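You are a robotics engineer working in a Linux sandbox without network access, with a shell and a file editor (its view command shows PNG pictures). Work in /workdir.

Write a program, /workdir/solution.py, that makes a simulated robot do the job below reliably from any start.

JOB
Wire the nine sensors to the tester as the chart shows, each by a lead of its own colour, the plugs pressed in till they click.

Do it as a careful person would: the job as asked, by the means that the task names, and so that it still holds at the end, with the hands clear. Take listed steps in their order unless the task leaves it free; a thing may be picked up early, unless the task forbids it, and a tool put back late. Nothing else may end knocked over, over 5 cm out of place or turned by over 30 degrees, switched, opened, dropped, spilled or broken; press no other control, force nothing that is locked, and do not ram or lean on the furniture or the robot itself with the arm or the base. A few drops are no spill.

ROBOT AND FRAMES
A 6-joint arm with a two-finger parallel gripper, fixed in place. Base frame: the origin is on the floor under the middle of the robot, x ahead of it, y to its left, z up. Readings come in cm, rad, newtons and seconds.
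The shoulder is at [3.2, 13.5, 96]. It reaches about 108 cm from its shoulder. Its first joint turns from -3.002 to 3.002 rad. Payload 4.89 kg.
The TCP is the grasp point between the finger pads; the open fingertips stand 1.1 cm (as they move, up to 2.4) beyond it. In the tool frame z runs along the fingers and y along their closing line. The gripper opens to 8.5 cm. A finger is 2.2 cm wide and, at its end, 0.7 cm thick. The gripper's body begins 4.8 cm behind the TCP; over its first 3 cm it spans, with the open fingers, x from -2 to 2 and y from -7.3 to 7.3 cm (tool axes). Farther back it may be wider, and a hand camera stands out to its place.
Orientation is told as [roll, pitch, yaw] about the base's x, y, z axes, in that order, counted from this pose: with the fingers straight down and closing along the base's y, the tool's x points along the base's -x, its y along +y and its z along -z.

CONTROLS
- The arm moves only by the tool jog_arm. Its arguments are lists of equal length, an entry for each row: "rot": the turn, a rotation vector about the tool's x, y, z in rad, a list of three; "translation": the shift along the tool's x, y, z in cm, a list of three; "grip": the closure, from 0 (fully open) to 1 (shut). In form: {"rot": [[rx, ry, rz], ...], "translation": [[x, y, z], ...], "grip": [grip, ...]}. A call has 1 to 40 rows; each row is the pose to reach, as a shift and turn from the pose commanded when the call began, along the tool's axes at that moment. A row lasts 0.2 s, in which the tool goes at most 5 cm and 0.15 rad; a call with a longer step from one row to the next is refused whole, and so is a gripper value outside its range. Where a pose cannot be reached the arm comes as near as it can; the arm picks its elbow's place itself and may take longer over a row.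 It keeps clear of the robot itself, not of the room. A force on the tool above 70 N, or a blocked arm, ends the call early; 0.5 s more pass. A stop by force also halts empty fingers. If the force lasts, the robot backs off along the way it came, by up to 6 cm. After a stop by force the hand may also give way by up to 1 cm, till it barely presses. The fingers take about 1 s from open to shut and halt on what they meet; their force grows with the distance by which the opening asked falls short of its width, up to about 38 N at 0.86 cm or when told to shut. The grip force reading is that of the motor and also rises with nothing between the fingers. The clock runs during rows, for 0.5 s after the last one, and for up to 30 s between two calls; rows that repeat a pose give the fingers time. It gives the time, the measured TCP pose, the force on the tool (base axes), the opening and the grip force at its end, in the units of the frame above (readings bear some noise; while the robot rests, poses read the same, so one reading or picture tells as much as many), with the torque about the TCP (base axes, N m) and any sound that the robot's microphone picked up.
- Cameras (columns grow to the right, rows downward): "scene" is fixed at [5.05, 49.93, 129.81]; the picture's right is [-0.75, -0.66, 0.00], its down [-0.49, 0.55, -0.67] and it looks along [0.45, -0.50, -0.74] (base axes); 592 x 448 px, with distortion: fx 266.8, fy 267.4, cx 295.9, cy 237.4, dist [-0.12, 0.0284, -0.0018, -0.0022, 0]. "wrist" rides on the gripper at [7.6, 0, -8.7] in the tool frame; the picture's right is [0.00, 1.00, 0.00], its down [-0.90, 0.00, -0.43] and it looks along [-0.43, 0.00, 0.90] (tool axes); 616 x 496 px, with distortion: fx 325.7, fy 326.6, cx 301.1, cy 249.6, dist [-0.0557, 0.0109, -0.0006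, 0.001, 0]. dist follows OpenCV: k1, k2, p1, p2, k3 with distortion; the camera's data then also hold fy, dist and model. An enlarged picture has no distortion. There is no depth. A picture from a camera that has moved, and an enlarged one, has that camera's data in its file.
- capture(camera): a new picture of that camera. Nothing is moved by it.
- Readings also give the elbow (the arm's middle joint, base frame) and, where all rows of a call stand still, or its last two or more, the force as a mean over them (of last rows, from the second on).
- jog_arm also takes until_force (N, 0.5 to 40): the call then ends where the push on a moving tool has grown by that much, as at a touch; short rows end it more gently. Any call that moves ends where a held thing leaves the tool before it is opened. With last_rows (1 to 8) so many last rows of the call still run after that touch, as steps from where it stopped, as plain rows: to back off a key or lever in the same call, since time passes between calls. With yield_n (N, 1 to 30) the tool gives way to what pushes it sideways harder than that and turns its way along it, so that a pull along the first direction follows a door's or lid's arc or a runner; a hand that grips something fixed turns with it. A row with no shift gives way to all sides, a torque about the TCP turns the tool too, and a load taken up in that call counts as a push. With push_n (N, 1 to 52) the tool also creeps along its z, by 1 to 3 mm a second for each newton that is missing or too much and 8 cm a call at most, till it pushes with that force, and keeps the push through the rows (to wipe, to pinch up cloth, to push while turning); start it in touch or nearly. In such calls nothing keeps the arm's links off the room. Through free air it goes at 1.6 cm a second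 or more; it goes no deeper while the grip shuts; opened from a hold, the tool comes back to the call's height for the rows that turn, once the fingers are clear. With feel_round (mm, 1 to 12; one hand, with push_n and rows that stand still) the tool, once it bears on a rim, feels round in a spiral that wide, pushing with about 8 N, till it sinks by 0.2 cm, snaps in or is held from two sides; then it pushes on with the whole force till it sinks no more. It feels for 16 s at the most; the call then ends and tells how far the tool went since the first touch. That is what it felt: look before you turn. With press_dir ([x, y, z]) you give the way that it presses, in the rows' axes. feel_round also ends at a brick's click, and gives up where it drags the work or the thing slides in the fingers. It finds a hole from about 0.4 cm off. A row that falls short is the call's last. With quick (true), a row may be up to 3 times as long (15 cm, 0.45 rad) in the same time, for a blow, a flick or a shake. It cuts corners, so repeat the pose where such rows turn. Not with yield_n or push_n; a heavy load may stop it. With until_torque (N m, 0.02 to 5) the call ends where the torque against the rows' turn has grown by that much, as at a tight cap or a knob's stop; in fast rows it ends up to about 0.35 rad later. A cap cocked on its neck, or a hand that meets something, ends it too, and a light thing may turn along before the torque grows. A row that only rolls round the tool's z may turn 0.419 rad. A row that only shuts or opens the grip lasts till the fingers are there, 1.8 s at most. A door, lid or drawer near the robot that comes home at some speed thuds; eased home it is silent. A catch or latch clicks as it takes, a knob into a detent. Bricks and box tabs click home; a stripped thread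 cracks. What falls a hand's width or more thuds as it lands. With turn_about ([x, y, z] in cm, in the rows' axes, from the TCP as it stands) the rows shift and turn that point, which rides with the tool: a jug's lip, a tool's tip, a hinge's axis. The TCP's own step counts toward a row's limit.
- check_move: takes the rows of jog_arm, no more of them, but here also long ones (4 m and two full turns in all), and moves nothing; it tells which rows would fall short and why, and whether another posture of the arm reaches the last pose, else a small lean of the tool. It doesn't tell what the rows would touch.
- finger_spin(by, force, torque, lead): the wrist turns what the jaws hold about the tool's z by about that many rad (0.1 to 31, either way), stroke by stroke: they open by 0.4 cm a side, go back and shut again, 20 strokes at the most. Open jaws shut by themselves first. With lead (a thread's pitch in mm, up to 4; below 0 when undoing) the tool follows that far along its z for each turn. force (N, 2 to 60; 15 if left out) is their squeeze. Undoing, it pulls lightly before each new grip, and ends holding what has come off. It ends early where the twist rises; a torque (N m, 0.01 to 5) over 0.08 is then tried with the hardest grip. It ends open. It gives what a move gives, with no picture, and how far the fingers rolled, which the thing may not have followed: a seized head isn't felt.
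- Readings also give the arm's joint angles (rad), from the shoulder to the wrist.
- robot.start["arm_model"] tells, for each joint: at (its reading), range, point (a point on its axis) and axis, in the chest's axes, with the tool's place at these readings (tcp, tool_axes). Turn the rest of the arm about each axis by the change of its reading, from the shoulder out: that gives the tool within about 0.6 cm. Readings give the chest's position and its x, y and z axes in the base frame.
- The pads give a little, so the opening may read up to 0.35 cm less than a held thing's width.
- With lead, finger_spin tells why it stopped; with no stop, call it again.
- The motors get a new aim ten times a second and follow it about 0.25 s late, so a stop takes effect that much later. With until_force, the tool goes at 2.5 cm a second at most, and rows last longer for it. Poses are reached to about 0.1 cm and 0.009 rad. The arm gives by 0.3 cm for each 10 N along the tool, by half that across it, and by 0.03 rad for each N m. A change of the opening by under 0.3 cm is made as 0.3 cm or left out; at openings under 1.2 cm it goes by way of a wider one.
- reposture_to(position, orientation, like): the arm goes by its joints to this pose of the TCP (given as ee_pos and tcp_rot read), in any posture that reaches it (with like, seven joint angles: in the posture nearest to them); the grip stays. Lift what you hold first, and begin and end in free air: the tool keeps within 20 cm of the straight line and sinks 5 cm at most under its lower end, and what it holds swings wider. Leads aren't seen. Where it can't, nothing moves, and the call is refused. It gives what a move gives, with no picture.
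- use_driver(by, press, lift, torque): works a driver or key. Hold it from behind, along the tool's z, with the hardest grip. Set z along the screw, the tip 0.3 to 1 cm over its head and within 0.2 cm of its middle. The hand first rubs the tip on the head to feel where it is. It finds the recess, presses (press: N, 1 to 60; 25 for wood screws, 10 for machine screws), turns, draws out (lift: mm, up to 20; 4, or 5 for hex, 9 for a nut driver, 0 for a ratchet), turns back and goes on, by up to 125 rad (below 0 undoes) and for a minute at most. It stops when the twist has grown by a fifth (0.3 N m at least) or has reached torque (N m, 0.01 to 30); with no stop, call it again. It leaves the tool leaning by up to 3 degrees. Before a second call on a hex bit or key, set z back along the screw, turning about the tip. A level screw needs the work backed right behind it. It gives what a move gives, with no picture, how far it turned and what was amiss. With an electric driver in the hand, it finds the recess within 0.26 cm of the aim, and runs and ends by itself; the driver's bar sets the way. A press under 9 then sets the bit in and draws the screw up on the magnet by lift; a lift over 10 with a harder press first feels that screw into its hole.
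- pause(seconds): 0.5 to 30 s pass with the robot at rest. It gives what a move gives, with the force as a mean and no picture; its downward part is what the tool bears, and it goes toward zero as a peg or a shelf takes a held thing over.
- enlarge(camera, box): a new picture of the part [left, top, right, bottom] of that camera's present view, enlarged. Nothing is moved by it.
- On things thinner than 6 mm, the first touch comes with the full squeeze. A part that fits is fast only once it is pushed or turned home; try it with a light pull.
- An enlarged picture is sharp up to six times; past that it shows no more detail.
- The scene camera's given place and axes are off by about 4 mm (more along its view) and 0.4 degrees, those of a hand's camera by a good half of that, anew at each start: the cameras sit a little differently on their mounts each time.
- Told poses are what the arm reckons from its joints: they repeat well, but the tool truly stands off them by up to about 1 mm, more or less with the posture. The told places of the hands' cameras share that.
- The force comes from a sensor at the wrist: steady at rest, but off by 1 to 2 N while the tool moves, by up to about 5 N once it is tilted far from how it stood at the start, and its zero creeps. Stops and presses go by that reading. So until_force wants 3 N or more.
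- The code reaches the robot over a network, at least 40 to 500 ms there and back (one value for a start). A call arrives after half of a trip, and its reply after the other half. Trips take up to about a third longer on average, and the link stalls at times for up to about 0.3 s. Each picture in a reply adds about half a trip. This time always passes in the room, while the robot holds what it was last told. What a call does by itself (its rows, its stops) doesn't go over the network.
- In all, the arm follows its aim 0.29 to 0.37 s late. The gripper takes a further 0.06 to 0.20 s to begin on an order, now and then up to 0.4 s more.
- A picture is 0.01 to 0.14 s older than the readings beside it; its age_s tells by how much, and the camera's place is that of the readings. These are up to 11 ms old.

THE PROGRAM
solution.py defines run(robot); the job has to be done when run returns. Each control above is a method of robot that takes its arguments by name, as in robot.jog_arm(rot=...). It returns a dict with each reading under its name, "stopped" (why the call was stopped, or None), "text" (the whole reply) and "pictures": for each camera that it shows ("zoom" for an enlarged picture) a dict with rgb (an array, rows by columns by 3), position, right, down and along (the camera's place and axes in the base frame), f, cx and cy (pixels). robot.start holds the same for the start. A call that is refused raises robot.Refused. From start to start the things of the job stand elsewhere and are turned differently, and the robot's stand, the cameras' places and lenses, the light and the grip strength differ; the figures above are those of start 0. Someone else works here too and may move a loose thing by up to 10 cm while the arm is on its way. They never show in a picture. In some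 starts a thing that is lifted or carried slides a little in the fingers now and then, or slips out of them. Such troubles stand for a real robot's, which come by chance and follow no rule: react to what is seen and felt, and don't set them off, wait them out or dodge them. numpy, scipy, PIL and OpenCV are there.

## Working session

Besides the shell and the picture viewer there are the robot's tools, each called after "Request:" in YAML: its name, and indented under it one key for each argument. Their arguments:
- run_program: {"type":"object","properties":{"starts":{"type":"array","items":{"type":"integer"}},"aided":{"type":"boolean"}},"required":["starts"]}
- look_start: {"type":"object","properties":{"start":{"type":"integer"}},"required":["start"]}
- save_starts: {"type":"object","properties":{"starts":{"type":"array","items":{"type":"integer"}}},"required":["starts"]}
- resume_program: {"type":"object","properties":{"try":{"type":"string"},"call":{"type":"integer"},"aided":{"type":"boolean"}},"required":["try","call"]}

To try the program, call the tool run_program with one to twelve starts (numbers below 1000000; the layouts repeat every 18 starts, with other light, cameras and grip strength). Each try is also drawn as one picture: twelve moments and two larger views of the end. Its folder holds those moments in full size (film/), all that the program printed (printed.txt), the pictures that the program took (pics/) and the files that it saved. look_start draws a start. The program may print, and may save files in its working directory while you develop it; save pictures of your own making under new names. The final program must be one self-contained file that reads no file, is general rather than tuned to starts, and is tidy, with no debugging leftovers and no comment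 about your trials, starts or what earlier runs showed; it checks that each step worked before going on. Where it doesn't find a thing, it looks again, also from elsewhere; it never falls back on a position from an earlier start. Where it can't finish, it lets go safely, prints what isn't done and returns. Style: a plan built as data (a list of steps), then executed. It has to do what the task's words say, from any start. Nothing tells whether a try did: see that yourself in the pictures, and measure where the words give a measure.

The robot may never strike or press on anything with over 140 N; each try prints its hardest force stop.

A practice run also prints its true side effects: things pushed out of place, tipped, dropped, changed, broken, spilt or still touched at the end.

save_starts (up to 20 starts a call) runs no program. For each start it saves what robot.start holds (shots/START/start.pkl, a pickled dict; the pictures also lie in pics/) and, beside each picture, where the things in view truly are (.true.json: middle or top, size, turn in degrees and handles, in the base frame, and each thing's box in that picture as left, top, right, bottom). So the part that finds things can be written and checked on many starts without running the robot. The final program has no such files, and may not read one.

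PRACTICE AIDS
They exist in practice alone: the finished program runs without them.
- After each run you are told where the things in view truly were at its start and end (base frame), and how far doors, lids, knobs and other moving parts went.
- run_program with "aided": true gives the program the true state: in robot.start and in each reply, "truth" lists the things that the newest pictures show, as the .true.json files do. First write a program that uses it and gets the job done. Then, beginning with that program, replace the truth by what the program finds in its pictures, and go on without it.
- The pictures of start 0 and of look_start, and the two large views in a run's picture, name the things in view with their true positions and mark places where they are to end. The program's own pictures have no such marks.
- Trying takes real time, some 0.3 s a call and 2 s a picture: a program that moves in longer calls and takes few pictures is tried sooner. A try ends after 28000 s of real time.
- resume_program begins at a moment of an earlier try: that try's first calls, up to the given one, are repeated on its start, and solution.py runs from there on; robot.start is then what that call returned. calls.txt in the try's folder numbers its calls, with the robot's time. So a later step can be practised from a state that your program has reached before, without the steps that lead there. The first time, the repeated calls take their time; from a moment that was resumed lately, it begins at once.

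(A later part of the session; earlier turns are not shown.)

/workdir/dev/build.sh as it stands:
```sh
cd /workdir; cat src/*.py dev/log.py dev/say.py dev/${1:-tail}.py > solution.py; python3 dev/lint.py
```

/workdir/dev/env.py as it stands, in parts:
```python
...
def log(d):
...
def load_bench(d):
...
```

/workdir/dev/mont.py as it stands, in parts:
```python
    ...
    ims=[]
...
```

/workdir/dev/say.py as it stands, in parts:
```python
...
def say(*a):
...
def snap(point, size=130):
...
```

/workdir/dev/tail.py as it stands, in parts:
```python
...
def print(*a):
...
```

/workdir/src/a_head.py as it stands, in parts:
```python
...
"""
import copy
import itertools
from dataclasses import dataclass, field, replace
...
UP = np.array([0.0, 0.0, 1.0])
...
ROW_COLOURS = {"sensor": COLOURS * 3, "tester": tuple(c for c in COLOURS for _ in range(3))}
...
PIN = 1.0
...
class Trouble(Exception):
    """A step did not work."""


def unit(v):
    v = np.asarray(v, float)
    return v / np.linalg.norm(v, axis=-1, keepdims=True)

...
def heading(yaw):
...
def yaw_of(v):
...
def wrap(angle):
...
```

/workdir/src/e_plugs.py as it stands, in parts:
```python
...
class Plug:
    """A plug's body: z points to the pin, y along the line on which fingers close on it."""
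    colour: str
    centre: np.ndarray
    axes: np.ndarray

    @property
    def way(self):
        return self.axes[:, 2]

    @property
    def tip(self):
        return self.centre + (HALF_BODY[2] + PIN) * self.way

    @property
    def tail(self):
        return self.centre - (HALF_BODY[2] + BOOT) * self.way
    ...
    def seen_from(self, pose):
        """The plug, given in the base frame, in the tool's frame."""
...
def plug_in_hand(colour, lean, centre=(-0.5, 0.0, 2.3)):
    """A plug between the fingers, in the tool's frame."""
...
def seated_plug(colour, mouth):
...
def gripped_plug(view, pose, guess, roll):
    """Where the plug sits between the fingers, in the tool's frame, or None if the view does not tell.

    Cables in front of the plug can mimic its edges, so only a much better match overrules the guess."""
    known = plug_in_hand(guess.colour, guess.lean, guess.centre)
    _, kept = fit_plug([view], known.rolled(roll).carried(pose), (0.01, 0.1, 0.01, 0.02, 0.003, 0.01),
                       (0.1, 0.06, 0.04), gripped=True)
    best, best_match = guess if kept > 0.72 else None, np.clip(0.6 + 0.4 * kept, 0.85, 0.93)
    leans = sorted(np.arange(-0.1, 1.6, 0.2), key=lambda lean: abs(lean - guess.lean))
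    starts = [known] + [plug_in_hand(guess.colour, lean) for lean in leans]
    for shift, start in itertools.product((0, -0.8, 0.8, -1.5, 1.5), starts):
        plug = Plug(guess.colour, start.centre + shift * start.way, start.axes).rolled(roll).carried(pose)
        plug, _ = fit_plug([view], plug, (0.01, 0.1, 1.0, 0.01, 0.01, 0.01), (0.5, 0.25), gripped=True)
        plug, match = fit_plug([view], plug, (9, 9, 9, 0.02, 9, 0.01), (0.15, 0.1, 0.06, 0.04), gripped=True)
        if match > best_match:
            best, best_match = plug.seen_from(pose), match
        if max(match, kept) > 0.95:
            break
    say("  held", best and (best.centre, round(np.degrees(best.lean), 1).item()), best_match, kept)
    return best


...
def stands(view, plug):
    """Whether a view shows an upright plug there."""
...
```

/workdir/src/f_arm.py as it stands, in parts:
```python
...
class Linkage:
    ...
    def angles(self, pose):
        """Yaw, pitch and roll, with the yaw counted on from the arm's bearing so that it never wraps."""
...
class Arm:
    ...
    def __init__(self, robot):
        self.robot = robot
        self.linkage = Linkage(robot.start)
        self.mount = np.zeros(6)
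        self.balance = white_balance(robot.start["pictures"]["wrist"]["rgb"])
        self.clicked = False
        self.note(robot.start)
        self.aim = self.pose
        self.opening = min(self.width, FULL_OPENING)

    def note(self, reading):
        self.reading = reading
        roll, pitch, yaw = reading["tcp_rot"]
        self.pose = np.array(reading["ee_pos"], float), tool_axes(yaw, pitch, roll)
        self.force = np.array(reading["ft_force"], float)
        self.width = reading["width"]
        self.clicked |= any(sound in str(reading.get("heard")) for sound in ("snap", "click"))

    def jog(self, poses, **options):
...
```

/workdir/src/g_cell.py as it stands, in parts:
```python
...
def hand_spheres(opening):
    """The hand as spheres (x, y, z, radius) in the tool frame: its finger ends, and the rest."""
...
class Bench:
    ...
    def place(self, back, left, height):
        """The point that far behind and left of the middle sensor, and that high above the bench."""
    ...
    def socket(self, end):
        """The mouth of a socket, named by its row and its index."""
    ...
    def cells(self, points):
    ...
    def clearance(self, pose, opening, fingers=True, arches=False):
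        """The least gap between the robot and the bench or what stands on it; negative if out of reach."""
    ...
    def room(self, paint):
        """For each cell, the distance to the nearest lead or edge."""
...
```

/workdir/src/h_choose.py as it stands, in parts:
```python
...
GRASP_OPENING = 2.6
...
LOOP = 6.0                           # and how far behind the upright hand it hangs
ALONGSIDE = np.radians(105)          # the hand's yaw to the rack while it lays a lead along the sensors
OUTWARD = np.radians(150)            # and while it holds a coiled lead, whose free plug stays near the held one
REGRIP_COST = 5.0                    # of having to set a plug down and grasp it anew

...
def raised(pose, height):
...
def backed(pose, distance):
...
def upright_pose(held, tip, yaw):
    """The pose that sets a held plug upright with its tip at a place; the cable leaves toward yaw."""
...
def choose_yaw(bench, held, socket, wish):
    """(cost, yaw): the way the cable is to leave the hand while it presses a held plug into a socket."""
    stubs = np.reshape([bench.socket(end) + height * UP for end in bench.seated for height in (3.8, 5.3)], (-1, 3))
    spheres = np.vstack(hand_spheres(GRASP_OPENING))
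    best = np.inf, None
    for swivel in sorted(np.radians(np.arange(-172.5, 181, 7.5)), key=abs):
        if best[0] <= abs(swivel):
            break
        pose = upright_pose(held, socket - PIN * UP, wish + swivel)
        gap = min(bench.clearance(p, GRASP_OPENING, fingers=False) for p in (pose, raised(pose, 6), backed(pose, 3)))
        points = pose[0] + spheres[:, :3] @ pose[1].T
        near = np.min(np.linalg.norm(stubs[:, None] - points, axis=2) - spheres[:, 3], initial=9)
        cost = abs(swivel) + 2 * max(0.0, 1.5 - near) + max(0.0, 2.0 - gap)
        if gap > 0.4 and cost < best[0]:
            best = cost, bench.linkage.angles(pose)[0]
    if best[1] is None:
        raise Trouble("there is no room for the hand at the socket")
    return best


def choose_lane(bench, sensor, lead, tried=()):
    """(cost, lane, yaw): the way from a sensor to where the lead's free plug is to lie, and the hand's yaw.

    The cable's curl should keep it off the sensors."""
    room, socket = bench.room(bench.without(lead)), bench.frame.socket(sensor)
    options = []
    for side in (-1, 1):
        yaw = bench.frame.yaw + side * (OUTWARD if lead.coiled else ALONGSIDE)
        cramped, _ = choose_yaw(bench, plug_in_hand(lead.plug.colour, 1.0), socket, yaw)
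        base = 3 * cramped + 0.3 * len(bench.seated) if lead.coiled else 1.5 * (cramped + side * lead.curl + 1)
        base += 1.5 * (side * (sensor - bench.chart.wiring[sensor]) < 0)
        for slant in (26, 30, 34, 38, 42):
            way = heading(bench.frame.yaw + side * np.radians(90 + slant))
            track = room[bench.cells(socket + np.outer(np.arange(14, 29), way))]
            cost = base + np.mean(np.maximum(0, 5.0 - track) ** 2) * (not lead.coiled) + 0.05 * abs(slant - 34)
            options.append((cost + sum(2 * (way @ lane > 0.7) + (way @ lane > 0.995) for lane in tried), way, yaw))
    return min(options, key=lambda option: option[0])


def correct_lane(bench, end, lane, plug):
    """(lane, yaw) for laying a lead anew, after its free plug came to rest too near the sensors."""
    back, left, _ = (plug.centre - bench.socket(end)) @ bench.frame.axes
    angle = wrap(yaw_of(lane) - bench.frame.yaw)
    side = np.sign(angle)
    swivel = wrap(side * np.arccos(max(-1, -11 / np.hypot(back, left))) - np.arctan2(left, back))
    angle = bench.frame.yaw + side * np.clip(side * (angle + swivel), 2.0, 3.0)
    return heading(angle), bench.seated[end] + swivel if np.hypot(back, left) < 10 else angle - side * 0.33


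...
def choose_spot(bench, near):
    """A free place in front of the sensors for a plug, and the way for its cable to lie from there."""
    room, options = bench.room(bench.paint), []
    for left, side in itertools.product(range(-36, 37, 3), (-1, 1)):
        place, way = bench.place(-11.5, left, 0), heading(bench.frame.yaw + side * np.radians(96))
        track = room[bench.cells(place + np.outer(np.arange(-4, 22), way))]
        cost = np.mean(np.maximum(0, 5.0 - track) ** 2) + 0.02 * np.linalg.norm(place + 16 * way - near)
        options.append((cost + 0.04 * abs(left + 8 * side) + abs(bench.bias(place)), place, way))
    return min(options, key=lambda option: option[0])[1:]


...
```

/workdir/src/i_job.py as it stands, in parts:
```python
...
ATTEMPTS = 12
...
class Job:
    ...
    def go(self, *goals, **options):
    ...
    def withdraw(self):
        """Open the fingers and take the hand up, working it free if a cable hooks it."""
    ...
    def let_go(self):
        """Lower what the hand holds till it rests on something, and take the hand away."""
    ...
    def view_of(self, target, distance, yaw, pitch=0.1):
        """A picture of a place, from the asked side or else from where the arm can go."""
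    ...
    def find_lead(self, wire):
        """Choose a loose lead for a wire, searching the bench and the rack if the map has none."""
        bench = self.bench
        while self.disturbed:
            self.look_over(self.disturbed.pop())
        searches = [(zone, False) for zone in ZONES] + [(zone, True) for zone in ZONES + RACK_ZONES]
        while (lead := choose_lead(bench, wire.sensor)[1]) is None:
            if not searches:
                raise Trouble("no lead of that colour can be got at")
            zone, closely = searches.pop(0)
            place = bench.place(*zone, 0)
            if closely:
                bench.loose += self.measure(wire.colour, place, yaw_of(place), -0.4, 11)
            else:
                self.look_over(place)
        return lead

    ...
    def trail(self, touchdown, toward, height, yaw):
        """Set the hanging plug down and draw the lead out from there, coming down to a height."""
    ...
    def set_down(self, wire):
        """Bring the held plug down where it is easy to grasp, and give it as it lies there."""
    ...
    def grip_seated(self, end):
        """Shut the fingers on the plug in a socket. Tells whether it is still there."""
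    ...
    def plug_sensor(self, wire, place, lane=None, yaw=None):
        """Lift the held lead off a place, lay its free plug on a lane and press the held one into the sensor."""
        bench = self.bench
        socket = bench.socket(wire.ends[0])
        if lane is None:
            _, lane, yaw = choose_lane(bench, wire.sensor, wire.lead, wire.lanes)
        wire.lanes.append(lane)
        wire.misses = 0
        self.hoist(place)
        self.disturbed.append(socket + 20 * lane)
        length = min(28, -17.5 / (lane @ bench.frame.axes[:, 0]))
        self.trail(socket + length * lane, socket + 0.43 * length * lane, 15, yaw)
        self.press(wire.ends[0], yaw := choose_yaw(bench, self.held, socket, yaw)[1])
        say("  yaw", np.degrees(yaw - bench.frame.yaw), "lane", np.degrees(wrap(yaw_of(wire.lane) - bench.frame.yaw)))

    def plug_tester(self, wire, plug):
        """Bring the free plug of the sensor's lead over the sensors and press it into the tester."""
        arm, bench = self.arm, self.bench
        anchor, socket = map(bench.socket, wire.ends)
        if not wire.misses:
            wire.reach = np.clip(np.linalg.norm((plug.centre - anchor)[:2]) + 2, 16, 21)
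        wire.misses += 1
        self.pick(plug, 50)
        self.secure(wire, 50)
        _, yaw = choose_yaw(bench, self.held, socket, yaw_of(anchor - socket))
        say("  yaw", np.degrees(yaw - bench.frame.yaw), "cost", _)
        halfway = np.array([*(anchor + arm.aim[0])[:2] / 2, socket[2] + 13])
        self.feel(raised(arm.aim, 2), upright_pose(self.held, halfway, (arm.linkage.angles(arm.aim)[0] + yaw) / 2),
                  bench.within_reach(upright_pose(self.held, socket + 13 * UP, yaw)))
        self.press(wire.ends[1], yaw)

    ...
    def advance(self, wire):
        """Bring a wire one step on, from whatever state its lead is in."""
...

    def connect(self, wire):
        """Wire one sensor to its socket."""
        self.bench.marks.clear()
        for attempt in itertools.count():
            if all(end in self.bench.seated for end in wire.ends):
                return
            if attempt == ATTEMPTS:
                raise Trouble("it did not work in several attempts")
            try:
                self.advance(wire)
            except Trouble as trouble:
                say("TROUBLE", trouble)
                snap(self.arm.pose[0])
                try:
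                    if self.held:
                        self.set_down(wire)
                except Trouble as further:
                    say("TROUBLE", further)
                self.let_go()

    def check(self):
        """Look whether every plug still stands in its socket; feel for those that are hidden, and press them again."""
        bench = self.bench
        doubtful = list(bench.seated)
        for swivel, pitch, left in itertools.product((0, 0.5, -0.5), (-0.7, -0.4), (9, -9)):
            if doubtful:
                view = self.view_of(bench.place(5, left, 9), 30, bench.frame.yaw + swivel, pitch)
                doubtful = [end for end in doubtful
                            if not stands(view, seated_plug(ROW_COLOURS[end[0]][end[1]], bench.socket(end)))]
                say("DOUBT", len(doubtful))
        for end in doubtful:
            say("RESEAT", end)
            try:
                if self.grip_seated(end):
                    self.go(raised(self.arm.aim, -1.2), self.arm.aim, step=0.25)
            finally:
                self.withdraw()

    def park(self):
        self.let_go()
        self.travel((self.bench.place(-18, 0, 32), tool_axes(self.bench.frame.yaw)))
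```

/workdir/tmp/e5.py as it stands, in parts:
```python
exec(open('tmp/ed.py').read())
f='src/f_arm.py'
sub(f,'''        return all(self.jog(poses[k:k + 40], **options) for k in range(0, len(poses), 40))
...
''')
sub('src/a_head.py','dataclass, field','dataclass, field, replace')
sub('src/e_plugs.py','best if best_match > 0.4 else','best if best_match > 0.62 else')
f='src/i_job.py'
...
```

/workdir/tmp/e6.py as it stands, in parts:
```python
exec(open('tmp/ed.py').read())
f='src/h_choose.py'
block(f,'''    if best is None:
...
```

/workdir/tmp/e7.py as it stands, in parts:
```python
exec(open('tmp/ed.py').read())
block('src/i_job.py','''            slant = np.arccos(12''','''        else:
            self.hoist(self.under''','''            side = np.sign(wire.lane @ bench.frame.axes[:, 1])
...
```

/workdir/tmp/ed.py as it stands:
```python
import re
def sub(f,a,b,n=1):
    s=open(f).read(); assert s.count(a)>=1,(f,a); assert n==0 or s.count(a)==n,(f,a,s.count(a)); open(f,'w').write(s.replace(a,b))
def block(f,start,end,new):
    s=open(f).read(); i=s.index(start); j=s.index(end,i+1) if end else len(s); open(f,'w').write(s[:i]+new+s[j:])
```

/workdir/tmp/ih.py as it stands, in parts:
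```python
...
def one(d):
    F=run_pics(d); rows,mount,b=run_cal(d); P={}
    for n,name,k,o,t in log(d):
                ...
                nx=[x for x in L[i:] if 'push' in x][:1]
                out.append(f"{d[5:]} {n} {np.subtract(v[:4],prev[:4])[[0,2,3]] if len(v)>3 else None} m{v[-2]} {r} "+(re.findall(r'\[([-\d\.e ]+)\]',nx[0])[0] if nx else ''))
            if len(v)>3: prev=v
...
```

```bash
cd /workdir && cat > tmp/ms.py <<'E'
import sys,glob,numpy as np
R=[]
for d in sorted(sum((glob.glob(a) for a in sys.argv[1:]),[])):
    ys=None
    for l in open(d+'/say.txt'):
        w=l.split()
        if len(w)<5 or not w[0].isdigit(): continue
        if w[3]=='WIRE': name=w[4]; curl=float(w[6]); coil=w[7]=='True'; ys=None
        if w[3]=='yaw' and w[5]=='lane': lane=float(w[6]); ys=float(w[4])
        if w[3]=='MATE' and ys is not None and not coil and float(w[5])>10:
            s=np.sign(lane); al,fr=float(w[5]),float(w[7]); a=np.radians(abs(lane)-90)
            R.append((s*ys,s*curl,al,fr,float(w[9]),-(al*np.sin(a)+fr*np.cos(a)))); ys=None
R=np.array(R)
for lo,hi in((-90,0),(0,25),(25,50),(50,80),(80,130)):
  for nm,c in(('good',R[:,1]<-0.3),('mid',abs(R[:,1])<=0.3),('bad',R[:,1]>0.3)):
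    r=R[(R[:,0]>=lo)&(R[:,0]<hi)&c]
    if len(r): print(lo,hi,nm,len(r),'along,front,turn,back',r[:,2:].mean(0).round(1),r[:,2:].std(0).round(1),'maxback',r[:,5].max().round(1))
E
python3 tmp/ms.py 'runs/017_*' 'runs/018_*' 'runs/019_*'; cat dev/say.py dev/tail.py; cat tmp/t2.py; nproc
```

```text
-90 0 bad 1 along,front,turn,back [ 13.4   0.5  28.2 -13.4] [0. 0. 0. 0.] maxback -13.4
0 25 good 1 along,front,turn,back [20.8 -3.5 -3.5 -8.7] [0. 0. 0. 0.] maxback -8.7
0 25 mid 1 along,front,turn,back [19.4 -1.8  1.6 -9.4] [0. 0. 0. 0.] maxback -9.4
80 130 good 104 along,front,turn,back [ 21.6  -1.3  -7.9 -11. ] [ 1.4  0.8 11.9  1.2] maxback -5.7
80 130 bad 3 along,front,turn,back [ 18.3   3.9   7.8 -12.9] [ 1.1  1.5 16.1  0.2] maxback -12.7
_R = [None]
_J = [None]
def say(*a):
    r = _R[0]
    with open('say.txt', 'a') as f:
        _print('%4d %5.0f %5.0f' % (r.n, r.clock, _time.time() - r.t0), *[round(float(x), 2) if isinstance(x, (float, np.floating)) else x for x in a], file=f)
def snap(point, size=130):
    v = View(_R[0].start['pictures']['scene'])
    h = np.array([0.5, 0.4]) * size; m = np.clip(v.pixel(point), h + 1, np.array([591, 447]) - h)
    return _R[0].enlarge(camera='scene', box=[int(e) for e in (*(m - h), *(m + h))])
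_run = run
_print = print
def print(*a):
    say('PRINT', *a)
def run(robot):
    import traceback
    robot = _R[0] = Logged(robot)
    try:
        _run(robot)
    except Exception:
        say(traceback.format_exc()[-600:])
        robot.capture(camera='wrist')
exec(open('/workdir/dev/env.py').read())
for k in map(int,sys.argv[1:]):
    b=load_bench(f'runs/012_start{k}'); t=time.time(); order=choose_order(b); out=f'{k} {time.time()-t:.0f}s '
    for s in order:
        c,L=choose_lead(b,s)
        if L is None: out+=f' | {s+1} none'
        else:
            g=choose_grasp(b,L.plug); lc,lane,_=choose_lane(b,s,L); side=np.sign(lane@b.frame.axes[:,1])
            yc,y=choose_yaw(b,plug_in_hand('red',max(g.lean,0.87)),b.frame.socket(s),b.frame.yaw+side*ALONGSIDE)
            out+=f" | {s+1} c{c:.0f} L{np.degrees(g.lean):.0f} h{side*L.curl:.0f}{'C'*int(L.coiled)} y{side*np.degrees(y-b.frame.yaw):.0f}{'x'*int(side*(s-b.chart.wiring[s])<0)}"
            b.take(L)
        b.seated|={('sensor',s):0,('tester',b.chart.wiring[s]):0}
    print(out)
2
```

```bash
cd /workdir && cat > tmp/hs.py <<'E'
exec(open('/workdir/dev/env.py').read())
import collections,re
C=collections.Counter(); Z=[]
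for d in sorted(sum((glob.glob(a) for a in sys.argv[1:]),[])):
    for n,name,k,o,t in log(d):
        if o.get('heard'): C[(name,repr(o['heard']))]+=1
    for l in open(d+'/say.txt'):
        w=l.split()
        if len(w)>4 and w[3]=='push' and w[4]=='0.3':
            z=float(re.findall(r'\[([-\d\.e ]+)\]',l)[0].split()[2]); Z.append(z)
            if z>-0.3: print(d[5:],w[0],z,end='; ')
print(); print(C); print(np.histogram(Z,[-2,-.8,-.6,-.45,-.3,-.15,0,.3,2])[0])
E
python3 tmp/hs.py 'runs/017_*' 'runs/018_*' 'runs/019_*'
```

```text
017_start14 190 -0.17; 017_start9 95 -0.2; 017_start9 105 -0.24; 017_start9 115 -0.23; 017_start9 210 -0.18; 017_start9 220 -0.15; 017_start9 278 -0.18; 018_start14 200 -0.25; 018_start16 389 -0.12; 018_start16 399 -0.26; 018_start16 500 -0.25; 018_start17 155 -0.29; 018_start17 358 -0.14; 018_start17 368 -0.17; 018_start3 369 -0.22; 018_start3 470 -0.26; 018_start7 184 -0.02; 018_start7 759 -0.17; 018_start7 859 -0.21; 018_start7 1312 -0.26; 018_start9 420 -0.27; 019_start10 334 -0.24; 019_start11 184 -0.29; 019_start11 426 -0.22; 019_start11 513 -0.28; 019_start2 111 -0.04; 019_start2 412 -0.27; 019_start2 435 -0.28; 019_start2 1116 -0.27; 019_start7 230 -0.09; 
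Counter({('jog_arm', "'snap'"): 228, ('jog_arm', "'pop'"): 12, ('jog_arm', "'thud'"): 2, ('jog_arm', "'thud, thud'"): 1})
[ 35  53 104  28  26   6   0   0]
```

```bash
cd /workdir && cat > tmp/e1.py <<'E'
exec(open('tmp/ed.py').read())
H='src/h_choose.py'; J='src/i_job.py'; P='src/e_plugs.py'; A='src/f_arm.py'
sub(H,'''ALONGSIDE = np.radians(105)          # the hand's yaw to the rack while it lays a lead along the sensors
OUTWARD = np.radians(150)            # and while it holds a coiled lead, whose free plug stays near the held one
''','''ASKEW = np.radians(62)               # the hand's yaw to the rack at a sensor: it keeps the camera out of the cables
OUTWARD = np.radians(150)            # and with a coiled lead, whose free plug stays near the held one
''')
sub(H,'''    for swivel in sorted(np.radians(np.arange(-172.5, 181, 7.5)), key=abs):
        if best[0] <= abs(swivel):
            break
        pose = upright_pose(held, socket - PIN * UP, wish + swivel)
''','''    for swivel in sorted(np.radians(np.arange(-330, 331, 7.5)), key=abs):
        if best[0] <= abs(swivel):
            break
        pose = upright_pose(held, socket - PIN * UP, wish + swivel)
        if abs(bench.linkage.angles(pose)[0] - wish - swivel) > 1:     # the wrist would have to turn the other way
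            continue
''')
sub(H,"best = cost, bench.linkage.angles(pose)[0]","best = cost, wish + swivel")
sub(H,'''    The cable's curl should keep it off the sensors."""''','''    The cable's curl should keep it off the sensors. The lane belongs on the side to which the hand will lean
    at the tester, or the cable winds round the fingers there."""''')
sub(H,"OUTWARD if lead.coiled else ALONGSIDE","OUTWARD if lead.coiled else ASKEW")
sub(H,'''        base += 1.5 * (side * (sensor - bench.chart.wiring[sensor]) < 0)
''','''        base += 1.0 * (side * (sensor - goal) < 0) + 9 * (("tester", goal - side) in bench.seated)
''')
sub(H,'''bench.frame.socket(sensor)
    options = []''','''bench.frame.socket(sensor)
    goal, options = bench.chart.wiring[sensor], []''')
sub(H,"0.05 * abs(slant - 34)","0.05 * abs(slant - 37)")
sub(H,'''    return heading(angle), bench.seated[end] + swivel if np.hypot(back, left) < 10 else angle - side * 0.33''',
'''    return heading(angle), bench.seated[end] + swivel * (np.hypot(back, left) < 10)''')
sub(H,"bench.place(-11.5, left, 0), heading(bench.frame.yaw + side * np.radians(96))","bench.place(-11.5, left, 0), heading(bench.frame.yaw + side * np.radians(87))")
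# job
sub(J,'''        self.trail(socket + length * lane, socket + 0.43 * length * lane, 15, yaw)
''','''        slant = wrap(yaw_of(lane) - bench.frame.yaw)
        laying = bench.frame.yaw + np.sign(slant) * max(abs(slant) - 0.33, abs(yaw - bench.frame.yaw))
        self.trail(socket + length * lane, socket + 0.43 * length * lane, 15, laying)
''')
sub(J,'''        _, yaw = choose_yaw(bench, self.held, socket, yaw_of(anchor - socket))
''','''        start = arm.linkage.angles(arm.aim)[0]
        homeward = yaw_of(socket - anchor) + np.copysign(np.pi, start - bench.frame.yaw)
        _, yaw = choose_yaw(bench, self.held, socket, homeward)
''')
sub(J,"(arm.linkage.angles(arm.aim)[0] + yaw) / 2","(start + yaw) / 2")
sub(J,'raise Trouble("no lead of that colour can be got at")','raise Missing("no lead of that colour can be got at")')
sub('src/a_head.py','''    """A step did not work."""
''','''    """A step did not work."""


class Missing(Trouble):
    """A thing was not found in a search of the whole bench."""
''')
block(J,"    def connect(self, wire):","    def park(self):",'''    def connect(self, wire):
        """Wire one sensor to its socket."""
        bench = self.bench
        bench.marks.clear()
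        for _ in range(ATTEMPTS):
            try:
                if self.arm.latched < len(bench.seated):
                    self.check()
                if all(end in bench.seated for end in wire.ends):
                    return
                self.advance(wire)
            except Missing:
                raise
            except Trouble as trouble:
                say("TROUBLE", trouble)
                snap(self.arm.pose[0])
                try:
                    if self.held:
                        self.set_down(wire)
                except Trouble as further:
                    say("TROUBLE", further)
                self.let_go()
        raise Trouble("it did not work in several attempts")

    def check(self):
        """Look whether every plug still stands in its socket. Feel for the doubtful ones, and press them again.

        Any plug is in doubt, the least seen first, as long as more were heard to come out than are known to be."""
        arm, bench = self.arm, self.bench
        sightings = dict.fromkeys(reversed(bench.seated), 0)

        def doubtful(end):
            return not sightings[end] or arm.latched < len(bench.seated)

        for swivel, pitch, left in itertools.product((0, 0.5, -0.5), (-0.7, -0.4), (9, -9)):
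            if any(map(doubtful, sightings)):
                view = self.view_of(bench.place(5, left, 9), 30, bench.frame.yaw + swivel, pitch)
                for end in filter(doubtful, sightings):
                    sightings[end] += stands(view, seated_plug(ROW_COLOURS[end[0]][end[1]], bench.socket(end)))
                say("DOUBT", sum(map(doubtful, sightings)))
        for end in filter(doubtful, sorted(sightings, key=sightings.get)):
            say("RESEAT", end, sightings[end], arm.latched, len(bench.seated))
            with contextlib.suppress(Trouble):
                if self.grip_seated(end):
                    self.go(raised(arm.aim, -1.2), arm.aim, step=0.25)
            self.withdraw()
        if arm.latched < len(bench.seated):
            print("A plug was heard to come out, but was not found.")
        arm.latched = len(bench.seated)

''')
sub('src/a_head.py',"import copy\n","import contextlib\nimport copy\n")
sub(A,'''        self.clicked = False
''','''        self.clicked = False
        self.latched = 0      # plugs that were heard to click in, less those heard to pop out
''')
sub(A,'''        self.clicked |= any(sound in str(reading.get("heard")) for sound in ("snap", "click"))
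''','''        heard = str(reading.get("heard")).replace("click", "snap")
        self.clicked |= "snap" in heard
        self.latched += heard.count("snap") - heard.count("pop")
''')
# in-hand
sub(P,'''    axes: np.ndarray

    @property
    def way(self):''','''    axes: np.ndarray
    measured: bool = False      # whether it was seen clearly between the fingers

    @property
    def way(self):''')
sub(P,'''        if match > best_match:
            best, best_match = plug.seen_from(pose), match
        if max(match, kept) > 0.95:
            break
''','''        plug = plug.seen_from(pose)
        shifted = guess.measured and np.linalg.norm(plug.centre - guess.centre) > 0.13
        if match > max(best_match, 0.97 * shifted):
            best, best_match = plug, match
        if max(best_match, kept) > 0.95:
            break
''')
sub(P,'''best_match, kept)
    return best
''','''best_match, kept)
    return best and replace(best, measured=guess.measured or max(best_match, kept) > 0.95)
''')
E
python3 tmp/e1.py; grep -n "say(" src/e_plugs.py; sh dev/build.sh; grep -h " held " runs/019_start10/say.txt | head -20
```

```text
233:    say("  fits", [(plug.centre, round(match, 2)) for plug, match in fits])
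242:    say("  flat", best_match)
248:    say("  close", best_match)
272:    say("  held", best and (best.centre, round(np.degrees(best.lean), 1).item()), best_match, kept)
  25    66    92   held (array([-0.55,  0.01,  2.53]), 59.4) 0.98 0.98
  30    90   134   held (array([-0.53,  0.01,  2.52]), 59.3) 1.0 1.0
  32    98   148   held (array([-0.54,  0.04,  2.53]), 59.4) 1.0 0.99
  53   178   253   held (array([-0.52,  0.03,  2.33]), 60.4) 1.0 1.0
  56   193   282   held (array([-0.54,  0.04,  2.35]), 60.6) 0.97 0.97
  76   238   324   held (array([-0.6 ,  0.04,  2.63]), 53.9) 0.98 0.72
  78   252   354   held (array([-0.61,  0.06,  2.62]), 53.9) 0.98 0.98
  80   259   365   held (array([-0.58,  0.01,  2.61]), 53.9) 0.96 0.97
 100   305   412   held (array([-0.59,  0.02,  2.57]), 59.5) 0.99 0.96
 105   328   452   held (array([-0.6 ,  0.01,  2.59]), 59.2) 0.98 0.97
 107   335   465   held (array([-0.59,  0.01,  2.54]), 59.1) 0.98 0.98
 146   417   561   held (array([-0.39,  0.01,  2.67]), 49.9) 0.99 0.94
 150   436   595   held (array([-0.36, -0.  ,  2.63]), 49.9) 0.99 0.98
 152   442   607   held (array([-0.4 ,  0.  ,  2.67]), 49.4) 0.99 0.98
 170   484   646   held (array([-0.59,  0.01,  2.47]), 59.1) 0.99 0.99
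 175   507   687   held (array([-0.57,  0.05,  2.48]), 58.9) 0.98 0.98
 177   514   700   held (array([-0.57,  0.03,  2.44]), 58.9) 0.98 0.99
 199   564   752   held (array([-0.26,  0.06,  2.61]), 56.6) 0.99 0.91
 203   583   787   held (array([-0.22,  0.03,  2.63]), 56.1) 1.0 1.0
 205   590   799   held (array([-0.22,  0.05,  2.61]), 56.0) 1.0 1.0
```

```bash
cd /workdir && python3 - <<'E'
exec(open('tmp/ed.py').read())
sub('src/e_plugs.py',"shifted = guess.measured and np","shifted = guess.measured and kept > 0.55 and np")
E
sh dev/build.sh
cat > tmp/my.py <<'E'
import sys,re,numpy as np
for d in sys.argv[1:]:
    out=d+':'
    for l in open(d+'/say.txt'):
        w=l.split()
        if len(w)<5 or not w[0].isdigit():
            if 'Error' in l: out+=l
            continue
        if w[3]=='WIRE': name=w[4]; c=float(w[6]); C=w[7]=='True'
        if w[3]=='yaw' and w[5]=='lane': s=np.sign(float(w[6])); ys=float(w[4])*s
        if w[3]=='yaw' and w[5]=='cost':
            al=np.degrees(np.arctan2(4*(int(name[0])-1-'ABCDEFGHJ'.index(name[2])),10.5)); W=180-s*al+s*float(w[4])
            out+=f" {name[2]}{'+-'[int(s<0)]}{'C'*C}{'!'*int(s*c>0.3)}{'' if abs(ys-62)<9 else 'y%.0f'%ys}w{W:.0f}"
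        if w[3] in('TROUBLE','CLEAR'): out+=' '+w[3][0]
    print(out)
E
time (for k in 0 11; do python3 dev/mock.py $k > /dev/null & done; wait); python3 tmp/my.py tmp/mock0 tmp/mock11
```

```text
tmp/mock0: D-w38 E-w127 C+y-13w15 F-w60 B+y-20w97 A+y-20w30 C C G-y84w30 H-y-20w112 C C J-y92w45
tmp/mock11: D-w45 C+w30 E+w143 F-!w67 G-y-20w38 H-y-20w120 B+y-20w113 C C J-y92w52 A+y2w45
real	0m21.924s
user	0m40.286s
sys	0m0.208s
```

```bash
cd /workdir && grep -h CLEAR tmp/mock0/say.txt tmp/mock11/say.txt; sed -i 's/ASKEW = np.radians(62)/ASKEW = np.radians(75)/; s/abs(slant - 37)/abs(slant - 35)/' src/h_choose.py; sh dev/build.sh; for ks in "0 11" "4 5" "6 9" "10 12" "13 15" "16 17"; do for k in $ks; do python3 dev/mock.py $k > /dev/null & done; wait; done; python3 tmp/my.py tmp/mock{0,4,5,6,9,10,11,12,13,15,16,17}; grep -h CLEAR tmp/mock{0,4,5,6,9,10,11,12,13,15,16,17}/say.txt | head -30
```

```text
 323     0    19 CLEAR 0.3 [ 0. 10.  2.] [-84. -30.  -0.]
 324     0    19 CLEAR 0.3 [ 0. 10.  2.] [-84. -30.  -0.]
 452     0    21 CLEAR 0.27 [ 0. -2.  2.] [-92. -30.  -0.]
 453     0    21 CLEAR 0.27 [ 0. -2.  2.] [-92. -30.  -0.]
 386     0    17 CLEAR 0.27 [ 0. -2.  2.] [-92. -30.   0.]
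 387     0    17 CLEAR 0.27 [ 0. -2.  2.] [-92. -30.   0.]
tmp/mock0: D-y75w38 C+y75w15 E-y-15w127 F-y75w60 B+y-22w97 A+y-22w30 C C C G-y82w30 H-y-15w112 J-y90w45
tmp/mock4: D-y75w30 E-y75w120 F-y75w53 C+y-15w22 B+y-15w105 A+y-22w37 G-y90w15 H-y-15w98 J-y90w30
tmp/mock5: E+y75w0 D+y75w83 F-y75w22 G-y-15w-0 H-!y-15w67 J-y-22w7 C C C C+y98w0 B+y-15w75 A+y0w15
tmp/mock6: E+y75w22 F-y75w53 G-y75w23 D+y-15w105 H-y-22w105 J-y-15w38 C+y90w15 B+y-15w97 A+!y90w37
tmp/mock9: F-Cy150w278 G-y75w30 E+y75w15 D-y75w150 H-y-22w113 J-y-8w45 C C C C+y82w15 B+y-15w97 C C A+y82w30
tmp/mock10: F-C!y150w300 G-y75w15 E+y75w0 H+y75w165 D-y75w150 J-y-22w30 C C C C+y98w0 B+y-15w75 A+y0w15
tmp/mock11: D-y75w45 C+y75w30 E+y75w143 F-!y75w67 B+y-15w113 A+y-15w45 G-y90w38 H-y-15w120 J-y90w52
tmp/mock12: F+y75w45 E+y75w-0 G-y75w15 H-y-22w98 J-y-8w38 D+y-15w60 C+y90w-0 B+y-15w45 C C C C A+y82w-0
tmp/mock13: D-y75w45 C+y75w8 E+y75w143 B+y-15w90 A+y75w23 F+y75w210 G-y90w38 H-y-8w127 J-y90w60
tmp/mock15: G+y75w135 F+y75w105 E+!y75w30 D+y-15w120 H-y-22w120 J-y-15w53 C C C C+y82w30 B+y-15w112 C C C A+y98w45
tmp/mock16: E+y75w0 D-y75w150 C+y-15w0 B-y75w165 A+y75w0 F+y75w210 G-y90w-0 H-y-15w75 C C C J-y82w15
tmp/mock17: F+y75w75 G-y75w-0 E+y75w8 H-y-15w82 J-y-15w15 D+!y-15w98 C+y90w8 B+y-15w90 C C C A+!y82w30
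 322     0    19 CLEAR 0.27 [ 0. 10.  2.] [-82. -30.   0.]
 323     0    19 CLEAR 0.23 [ 0. 10.  2.] [-82. -30.   0.]
 324     0    19 CLEAR 0.23 [ 0. 10.  2.] [-82. -30.   0.]
 322     0    16 CLEAR 0.26 [ -0. -10.   2.] [142. -30.   0.]
 323     0    16 CLEAR 0.22 [ -0. -10.   2.] [142. -30.   0.]
 324     0    16 CLEAR 0.22 [ -0. -10.   2.] [142. -30.   0.]
 321     0    16 CLEAR 0.26 [  0. -10.   2.] [ 83. -30.   0.]
 322     0    16 CLEAR 0.22 [  0. -10.   2.] [ 83. -30.   0.]
 323     0    16 CLEAR 0.22 [  0. -10.   2.] [ 83. -30.   0.]
 424     0    18 CLEAR 0.27 [0. 2. 2.] [ 83. -31.   0.]
 425     0    18 CLEAR 0.27 [0. 2. 2.] [ 83. -31.   0.]
 320     0    16 CLEAR 0.23 [ -0. -10.   2.] [ 98. -30.   0.]
 321     0    16 CLEAR 0.19 [ -0. -10.   2.] [ 98. -30.   0.]
 322     0    16 CLEAR 0.19 [ -0. -10.   2.] [ 98. -30.   0.]
 409     0    18 CLEAR -99.0 [ 5. 27. 38.] [121.  57.   0.]
 425     0    18 CLEAR 0.27 [0. 2. 2.] [ 82. -30.   0.]
 426     0    18 CLEAR 0.23 [0. 2. 2.] [ 82. -30.   0.]
 427     0    18 CLEAR 0.23 [0. 2. 2.] [ 82. -30.   0.]
 337     0    17 CLEAR 0.23 [  0. -10.   2.] [ 83. -30.   0.]
 338     0    17 CLEAR 0.19 [  0. -10.   2.] [ 83. -30.   0.]
 339     0    17 CLEAR 0.19 [  0. -10.   2.] [ 83. -30.   0.]
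 453     0    19 CLEAR 0.27 [-0.  2.  2.] [ 98. -30.   0.]
 454     0    19 CLEAR 0.22 [-0.  2.  2.] [ 98. -30.   0.]
 455     0    19 CLEAR 0.22 [-0.  2.  2.] [ 98. -30.   0.]
 425     0    16 CLEAR 0.27 [ 0. -2.  2.] [-83. -30.   0.]
 426     0    16 CLEAR 0.22 [ 0. -2.  2.] [-83. -30.   0.]
 427     0    16 CLEAR 0.22 [ 0. -2.  2.] [-83. -30.   0.]
 424     0    15 CLEAR 0.23 [0. 2. 2.] [ 82. -30.  -0.]
 425     0    15 CLEAR 0.19 [0. 2. 2.] [ 82. -30.  -0.]
 426     0    15 CLEAR 0.19 [0. 2. 2.] [ 82. -30.  -0.]
```

```bash
cd /workdir && cat > tmp/t9.py <<'E'
exec(open('/workdir/dev/env.py').read())
b=load_bench('runs/012_start0')
def curve(seated,lean):
    b.seated={e:0 for e in seated}; socket=b.frame.socket(4); held=plug_in_hand('red',lean)
    stubs = np.reshape([b.socket(end) + height * UP for end in b.seated for height in (3.8, 5.3)], (-1, 3))
    spheres = np.vstack(hand_spheres(GRASP_OPENING)); out=''
    for y in (-30,-15,0,15,30,45,60,68,75,82,90,98,105,112):
        pose = upright_pose(held, socket - PIN * UP, b.frame.yaw+np.radians(y))
        gap = min(b.clearance(p, GRASP_OPENING, fingers=False) for p in (pose, raised(pose, 6), backed(pose, 3)))
        points = pose[0] + spheres[:, :3] @ pose[1].T
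        near = np.min(np.linalg.norm(stubs[:, None] - points, axis=2) - spheres[:, 3], initial=9)
        out+=f' {y}:{gap:.1f}/{near:.1f}'
    print(out)
for S in ([5],[5,7],[7],[3,5],[3]):
    print(S); curve([('sensor',k) for k in S],1.04)
E
python3 tmp/t9.py; for d in runs/018_start{1,3,14,16,17} runs/019_start1{0,1}; do grep -E "WIRE|lane" $d/say.txt | awk '{ if ($4=="WIRE") printf " %s",$5; else printf "(%d)",$5 } END {print ""}'; done
```

```text
[5]
 -30:2.6/2.9 -15:1.8/2.5 0:0.9/1.5 15:-0.0/0.5 30:-0.9/-0.5 45:-1.3/-1.4 60:-0.8/-0.4 68:-0.4/0.2 75:0.1/0.6 82:0.5/0.9 90:1.0/1.2 98:0.5/0.9 105:0.1/0.6 112:-0.4/0.2
[5, 7]
 -30:2.6/2.9 -15:1.8/2.5 0:0.9/1.5 15:-0.0/0.5 30:-0.9/-0.5 45:-1.3/-1.4 60:-0.8/-0.4 68:-0.4/0.2 75:0.1/0.6 82:0.5/0.9 90:1.0/1.2 98:0.5/0.9 105:0.1/0.6 112:-0.4/0.2
[7]
 -30:3.7/9.0 -15:3.7/8.9 0:4.0/7.5 15:3.7/6.2 30:3.7/5.1 45:3.7/4.7 60:3.7/5.3 68:3.2/3.7 75:2.0/2.3 82:1.2/1.2 90:1.2/1.2 98:1.2/1.2 105:2.0/2.3 112:3.2/3.7
[3, 5]
 -30:-0.9/-0.5 -15:-0.0/0.5 0:0.9/1.5 15:-0.0/0.5 30:-0.9/-0.5 45:-1.3/-1.4 60:-0.8/-0.4 68:-0.4/0.2 75:0.1/0.6 82:0.5/0.9 90:1.0/1.2 98:0.5/0.9 105:0.1/0.6 112:-0.4/0.2
[3]
 -30:-0.9/-0.5 -15:-0.0/0.5 0:0.9/1.5 15:1.8/2.5 30:2.6/2.9 45:3.4/3.2 60:3.7/3.6 68:3.7/3.8 75:3.8/3.9 82:3.9/4.1 90:4.0/4.3 98:3.9/4.1 105:3.8/3.9 112:3.7/3.8
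 2-D(-105) 7-C(105) 8-E(105) 1-B(-105) 4-A(105) 5-F(105) 3-G(-90) 9-H(105) 6-J(-90)
 2-D(-105) 7-C(105) 1-B(-105) 8-E(105) 4-A(105) 5-F(105) 3-G(-90) 9-H(105) 6-J(-90)
 2-D(-105) 7-C(105) 1-B(-105) 8-E(105) 5-F(-105) 3-G(105) 9-H(105) 6-J(-90) 4-A(90)
 2-D(-105) 7-C(105) 8-E(105) 1-B(-105) 4-A(105) 5-F(105) 3-G(-90) 9-H(105) 6-J(-90)
 5-F(105) 3-G(105) 8-E(105) 2-D(-105) 9-H(105) 6-J(105) 7-C(90) 1-B(-105) 4-A(90)
 5-F(-150)(142) 3-G(-105) 8-E(105) 9-H(105) 2-D(-105) 7-C(90) 1-B(-105) 6-J(-90) 4-A(90)
 2-D(-105) 7-C(105) 1-B(-105) 8-E(105) 4-A(105) 5-F 3-G(-90) 9-H(105) 6-J(-90)
```

```bash
cd /workdir && python3 - <<'E'
exec(open('tmp/ed.py').read())
H='src/h_choose.py'
block(H,"        yaw = bench.frame.yaw + side * (OUTWARD","            options.append((cost + sum(2",'''        wish = bench.frame.yaw + side * (OUTWARD if lead.coiled else ASKEW)
        cramped, yaw = choose_yaw(bench, plug_in_hand(lead.plug.colour, 1.0), socket, wish)
        base = 3 * cramped + 0.3 * len(bench.seated) if lead.coiled else cramped + 1.5 * (side * lead.curl + 1)
        base += 1.0 * (side * (sensor - goal) < 0) + 9 * (("tester", goal - side) in bench.seated)
        # A hand that turns away from the lane draws the free plug toward the sensors.
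        best_slant = 35 + 3 * abs(yaw - wish)
        for slant in (27, 31, 35, 39, 43):
            way = heading(bench.frame.yaw + side * np.radians(90 + slant))
            track = room[bench.cells(socket + np.outer(np.arange(14, 29), way))]
            cost = base + np.mean(np.maximum(0, 5.0 - track) ** 2) * (not lead.coiled) + 0.1 * abs(slant - best_slant)
''')
E
sh dev/build.sh; for ks in "0 13" "5 11"; do for k in $ks; do python3 dev/mock.py $k > tmp/mock$k.txt & done; wait; done; python3 tmp/my.py tmp/mock{0,5,11,13}; grep -oh "y-\?[0-9]*/-\?1[0-9][0-9]" tmp/mock0.txt tmp/mock5.txt | tr '\n' ' '; python3 dev/mock.py 4 0.1 1 | grep -c . ; grep -i -A3 error tmp/mock4/say.txt | head; tail -3 tmp/mock4/say.txt
```

```text
tmp/mock0: D-y75w38 C+y75w15 E-y-15w127 F-w60 B+y-22w97 A+y-22w30 C C C G-y82w30 H-y-15w112 J-y90w45
tmp/mock5: E+y75w0 D+y75w83 F-w22 G-y-15w-0 H-!y-15w67 J-y-22w7 C C C C+y98w0 B+y-15w75 C C C A+y98w15
tmp/mock11: D-y75w45 C+y75w30 E+y75w143 F-!w67 B+y-15w113 A+y-15w45 G-y90w38 C H-y-15w120 J-y90w52
tmp/mock13: E+y75w15 D-y75w150 C+y-15w8 F+y75w210 B+y-15w90 A+y-22w23 G-y90w38 H-y-15w127 J-y90w60
y-75/-125 y75/125 y15/-129 y-68/-125 y-22/125 y-22/125 y-82/-125 y15/-125 y-90/-125 y75/117 y75/125 y-68/-125 y15/-125 y15/-125 y22/-125 y98/125 y-15/125 y98/125 14
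 594     0     9 DOUBT 1
 596     0     9 DOUBT 0
 598     0     9 PRINT All nine sensors are wired.
```

Request:
run_program:
  starts: [0,5,13,7]
  aided: true

```text
start 0: the program ran to its end; ended at 2486 s after 891 calls; force stops 0; side effects: pt lead8 b is still touched; picture: runs/020_start0/film.png
truly, at the start (base frame, cm): red lead middle [71.4, 18.1, 74.3]; red plug middle [65.7, 10.6, 74.7], turned -117.0 degrees; red plug middle [69.3, 8.9, 74.7], turned -80.0 degrees; yellow lead middle [64.3, 27.4, 74.3]; yellow plug middle [62.3, 18.1, 74.7], turned -91.0 degrees; yellow plug middle [66.3, 18.2, 74.7], turned -55.0 degrees; blue lead middle [65.9, -49.2, 74.3]; red lead middle [82.9, 28.1, 74.3]; red plug middle [78.3, 19.9, 74.7], turned -134.0 degrees; red plug middle [82.1, 18.7, 74.7], turned 93.0 degrees; yellow lead middle [66.4, -12.2, 74.3]; yellow plug middle [61.3, -4.2, 74.7], turned -66.0 degrees; yellow plug middle [65.0, -2.8, 74.7], turned -1.0 degrees; red lead middle [89.2, 28.9, 74.3]; red plug middle [86.6, 19.8, 74.7], turned 45.0 degrees; red plug middle [90.6, 19.6, 74.7], turned -62.0 degrees
truly, at the end (base frame, cm): red lead middle [79.3, -4.7, 87.4]; red plug middle [75.5, -14.0, 82.0], turned -106.0 degrees; red plug middle [86.0, 2.0, 82.4], turned 64.0 degrees; yellow lead middle [79.1, -11.2, 86.6]; yellow plug middle [86.0, -10.0, 82.4], turned -80.0 degrees; yellow plug middle [75.5, -6.0, 82.0], turned 114.0 degrees; blue lead middle [81.6, -4.7, 89.7]; blue plug middle [75.6, 2.0, 82.1], turned 13.0 degrees; blue plug middle [86.0, -13.9, 82.5], turned -162.0 degrees; red lead middle [73.7, 4.2, 81.8]; red plug middle [75.5, 10.1, 82.3], turned 160.0 degrees; red plug middle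 [67.1, 6.1, 74.9], turned -9.0 degrees; yellow lead middle [79.4, -1.0, 84.2]; yellow plug middle [75.5, 5.9, 82.1], turned -74.0 degrees; yellow plug middle [86.0, -2.0, 82.4], turned 106.0 degrees; blue lead middle [81.2, -22.3, 84.8]

start 5: the program ran to its end; ended at 1650 s after 713 calls; force stops 0; side effects: none; picture: runs/020_start5/film.png
truly, at the start (base frame, cm): red lead middle [18.5, 49.0, 74.3]; red plug middle [25.8, 42.9, 74.7], turned -27.0 degrees; red plug middle [27.6, 46.4, 74.7], turned 5.0 degrees; yellow lead middle [11.2, 60.8, 74.3]; yellow plug middle [18.7, 55.1, 74.7], turned -26.0 degrees; yellow plug middle [20.4, 58.7, 74.7], turned 10.0 degrees; blue lead middle [61.2, 4.9, 74.3]; blue plug middle [57.3, 13.5, 74.7], turned -77.0 degrees; blue plug middle [61.2, 14.3, 74.7], turned 20.0 degrees; red lead middle [20.9, 70.0, 74.3]; red plug middle [27.5, 63.3, 74.7], turned -35.0 degrees; red plug middle [29.7, 66.7, 74.7], turned 2.0 degrees; yellow lead middle [39.6, 30.8, 74.3]; yellow plug middle [32.3, 36.9, 74.7], turned -49.0 degrees; yellow plug middle [35.4, 39.4, 74.7], turned 16.0 degrees; blue lead middle [76.5, 19.5, 74.3]
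truly, at the end (base frame, cm): red lead middle [53.5, 49.7, 87.6]; red plug middle [52.6, 39.9, 82.1], turned -149.0 degrees; red plug middle [48.8, 58.7, 82.4], turned 34.0 degrees; yellow lead middle [43.9, 54.0, 87.1]; yellow plug middle [38.6, 54.1, 82.2], turned -157.0 degrees; yellow plug middle [51.6, 55.9, 82.4], turned 158.0 degrees; blue lead middle [61.9, 38.6, 82.9]; blue plug middle [58.3, 34.3, 82.0], turned 60.0 degrees; blue plug middle [62.1, 31.0, 75.5], turned 25.0 degrees; red lead middle [40.6, 59.1, 82.8]; red plug middle [35.7, 56.9, 82.1], turned -150.0 degrees; red plug middle [32.7, 61.0, 75.5], turned -116.0 degrees; yellow lead middle [51.2, 44.9, 86.3]; yellow plug middle [54.4, 53.0, 82.4], turned -87.0 degrees; yellow plug middle [55.5, 37.1, 82.0], turned 120.0 degrees; blue lead middle [50.0, 46.2, 87.4]

start 13: the program ran to its end; ended at 1742 s after 654 calls; force stops 0; side effects: none; picture: runs/020_start13/film.png
truly, at the start (base frame, cm): red lead middle [65.1, 8.1, 74.3]; red plug middle [59.5, 0.2, 74.7], turned 57.0 degrees; red plug middle [63.4, -0.6, 74.7], turned -132.0 degrees; yellow lead middle [59.9, 21.9, 74.3]; yellow plug middle [62.1, 12.7, 74.7], turned -65.0 degrees; yellow plug middle [65.7, 14.5, 74.7], turned 22.0 degrees; blue lead middle [65.6, -39.9, 74.3]; blue plug middle [63.6, -31.7, 74.7], turned -124.0 degrees; blue plug middle [67.4, -30.4, 74.7], turned -64.0 degrees; red lead middle [78.6, 18.2, 74.3]; red plug middle [78.1, 8.8, 74.7], turned -82.0 degrees; red plug middle [82.1, 9.5, 74.7], turned -46.0 degrees; yellow lead middle [66.5, -28.4, 74.3]; yellow plug middle [61.6, -20.3, 74.7], turned -52.0 degrees; yellow plug middle [65.4, -19.0, 74.7], turned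 24.0 degrees; blue lead middle [78.7, -53.7, 74.3]
truly, at the end (base frame, cm): red lead middle [83.5, -17.1, 85.0]; red plug middle [75.5, -24.0, 82.1], turned -104.0 degrees; red plug middle [86.0, -8.0, 82.4], turned -107.0 degrees; yellow lead middle [81.6, -20.8, 87.1]; yellow plug middle [75.5, -16.0, 82.0], turned -105.0 degrees; yellow plug middle [86.0, -20.0, 82.4], turned -171.0 degrees; blue lead middle [80.7, -17.0, 86.1]; blue plug middle [75.5, -8.0, 82.0], turned 0.0 degrees; blue plug middle [86.0, -24.0, 82.4], turned -12.0 degrees; red lead middle [80.5, -3.5, 86.5]; red plug middle [86.0, -4.0, 82.4], turned 175.0 degrees; red plug middle [75.5, 0.0, 82.0], turned 105.0 degrees; yellow lead middle [79.3, -11.2, 87.2]; yellow plug middle [75.5, -4.0, 82.1], turned -75.0 degrees; yellow plug middle [86.0, -12.0, 82.4], turned 107.0 degrees; blue lead middle [81.6, -33.0, 84.9]

start 7: the program ran to its end; ended at 1837 s after 741 calls; force stops 0; side effects: none; picture: runs/020_start7/film.png
truly, at the start (base frame, cm): red lead middle [58.6, 30.0, 74.3]; red plug middle [58.7, 20.6, 74.7], turned -78.0 degrees; red plug middle [62.6, 21.5, 74.7], turned -42.0 degrees; yellow lead middle [69.7, 37.4, 74.3]; yellow plug middle [66.9, 28.4, 74.7], turned -97.0 degrees; yellow plug middle [70.9, 28.0, 74.7], turned -60.0 degrees; blue lead middle [57.1, -21.3, 74.3]; blue plug middle [59.2, -12.1, 74.7], turned -23.0 degrees; blue plug middle [62.8, -13.7, 74.7], turned 9.0 degrees; red lead middle [82.9, 42.7, 74.3]; red plug middle [77.6, 34.6, 74.7], turned 64.0 degrees; red plug middle [81.8, 33.6, 74.7], turned -137.0 degrees; yellow lead middle [63.6, -6.1, 74.3]; yellow plug middle [63.8, 3.4, 74.7], turned -81.0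 degrees; yellow plug middle [67.5, 1.8, 74.7], turned -69.0 degrees; blue lead middle [81.6, -35.1, 74.7]
truly, at the end (base frame, cm): red lead middle [78.4, 5.3, 86.6]; red plug middle [75.5, -4.0, 82.0], turned -90.0 degrees; red plug middle [86.0, 12.0, 82.4], turned 79.0 degrees; yellow lead middle [79.6, -2.1, 85.9]; yellow plug middle [86.0, 0.0, 82.4], turned -71.0 degrees; yellow plug middle [75.5, 4.0, 82.0], turned 105.0 degrees; blue lead middle [84.0, 6.5, 85.8]; blue plug middle [75.5, 12.0, 82.0], turned -74.0 degrees; blue plug middle [86.0, -4.0, 82.4], turned 108.0 degrees; red lead middle [78.3, 15.7, 86.5]; red plug middle [75.5, 8.0, 82.0], turned -179.0 degrees; red plug middle [86.0, 20.0, 82.4], turned 93.0 degrees; yellow lead middle [80.6, -0.6, 83.0]; yellow plug middle [86.0, 4.0, 82.4], turned -20.0 degrees; yellow plug middle [75.5, -8.1, 82.0], turned 74.0 degrees; blue lead middle [80.1, -11.6, 85.3]
```

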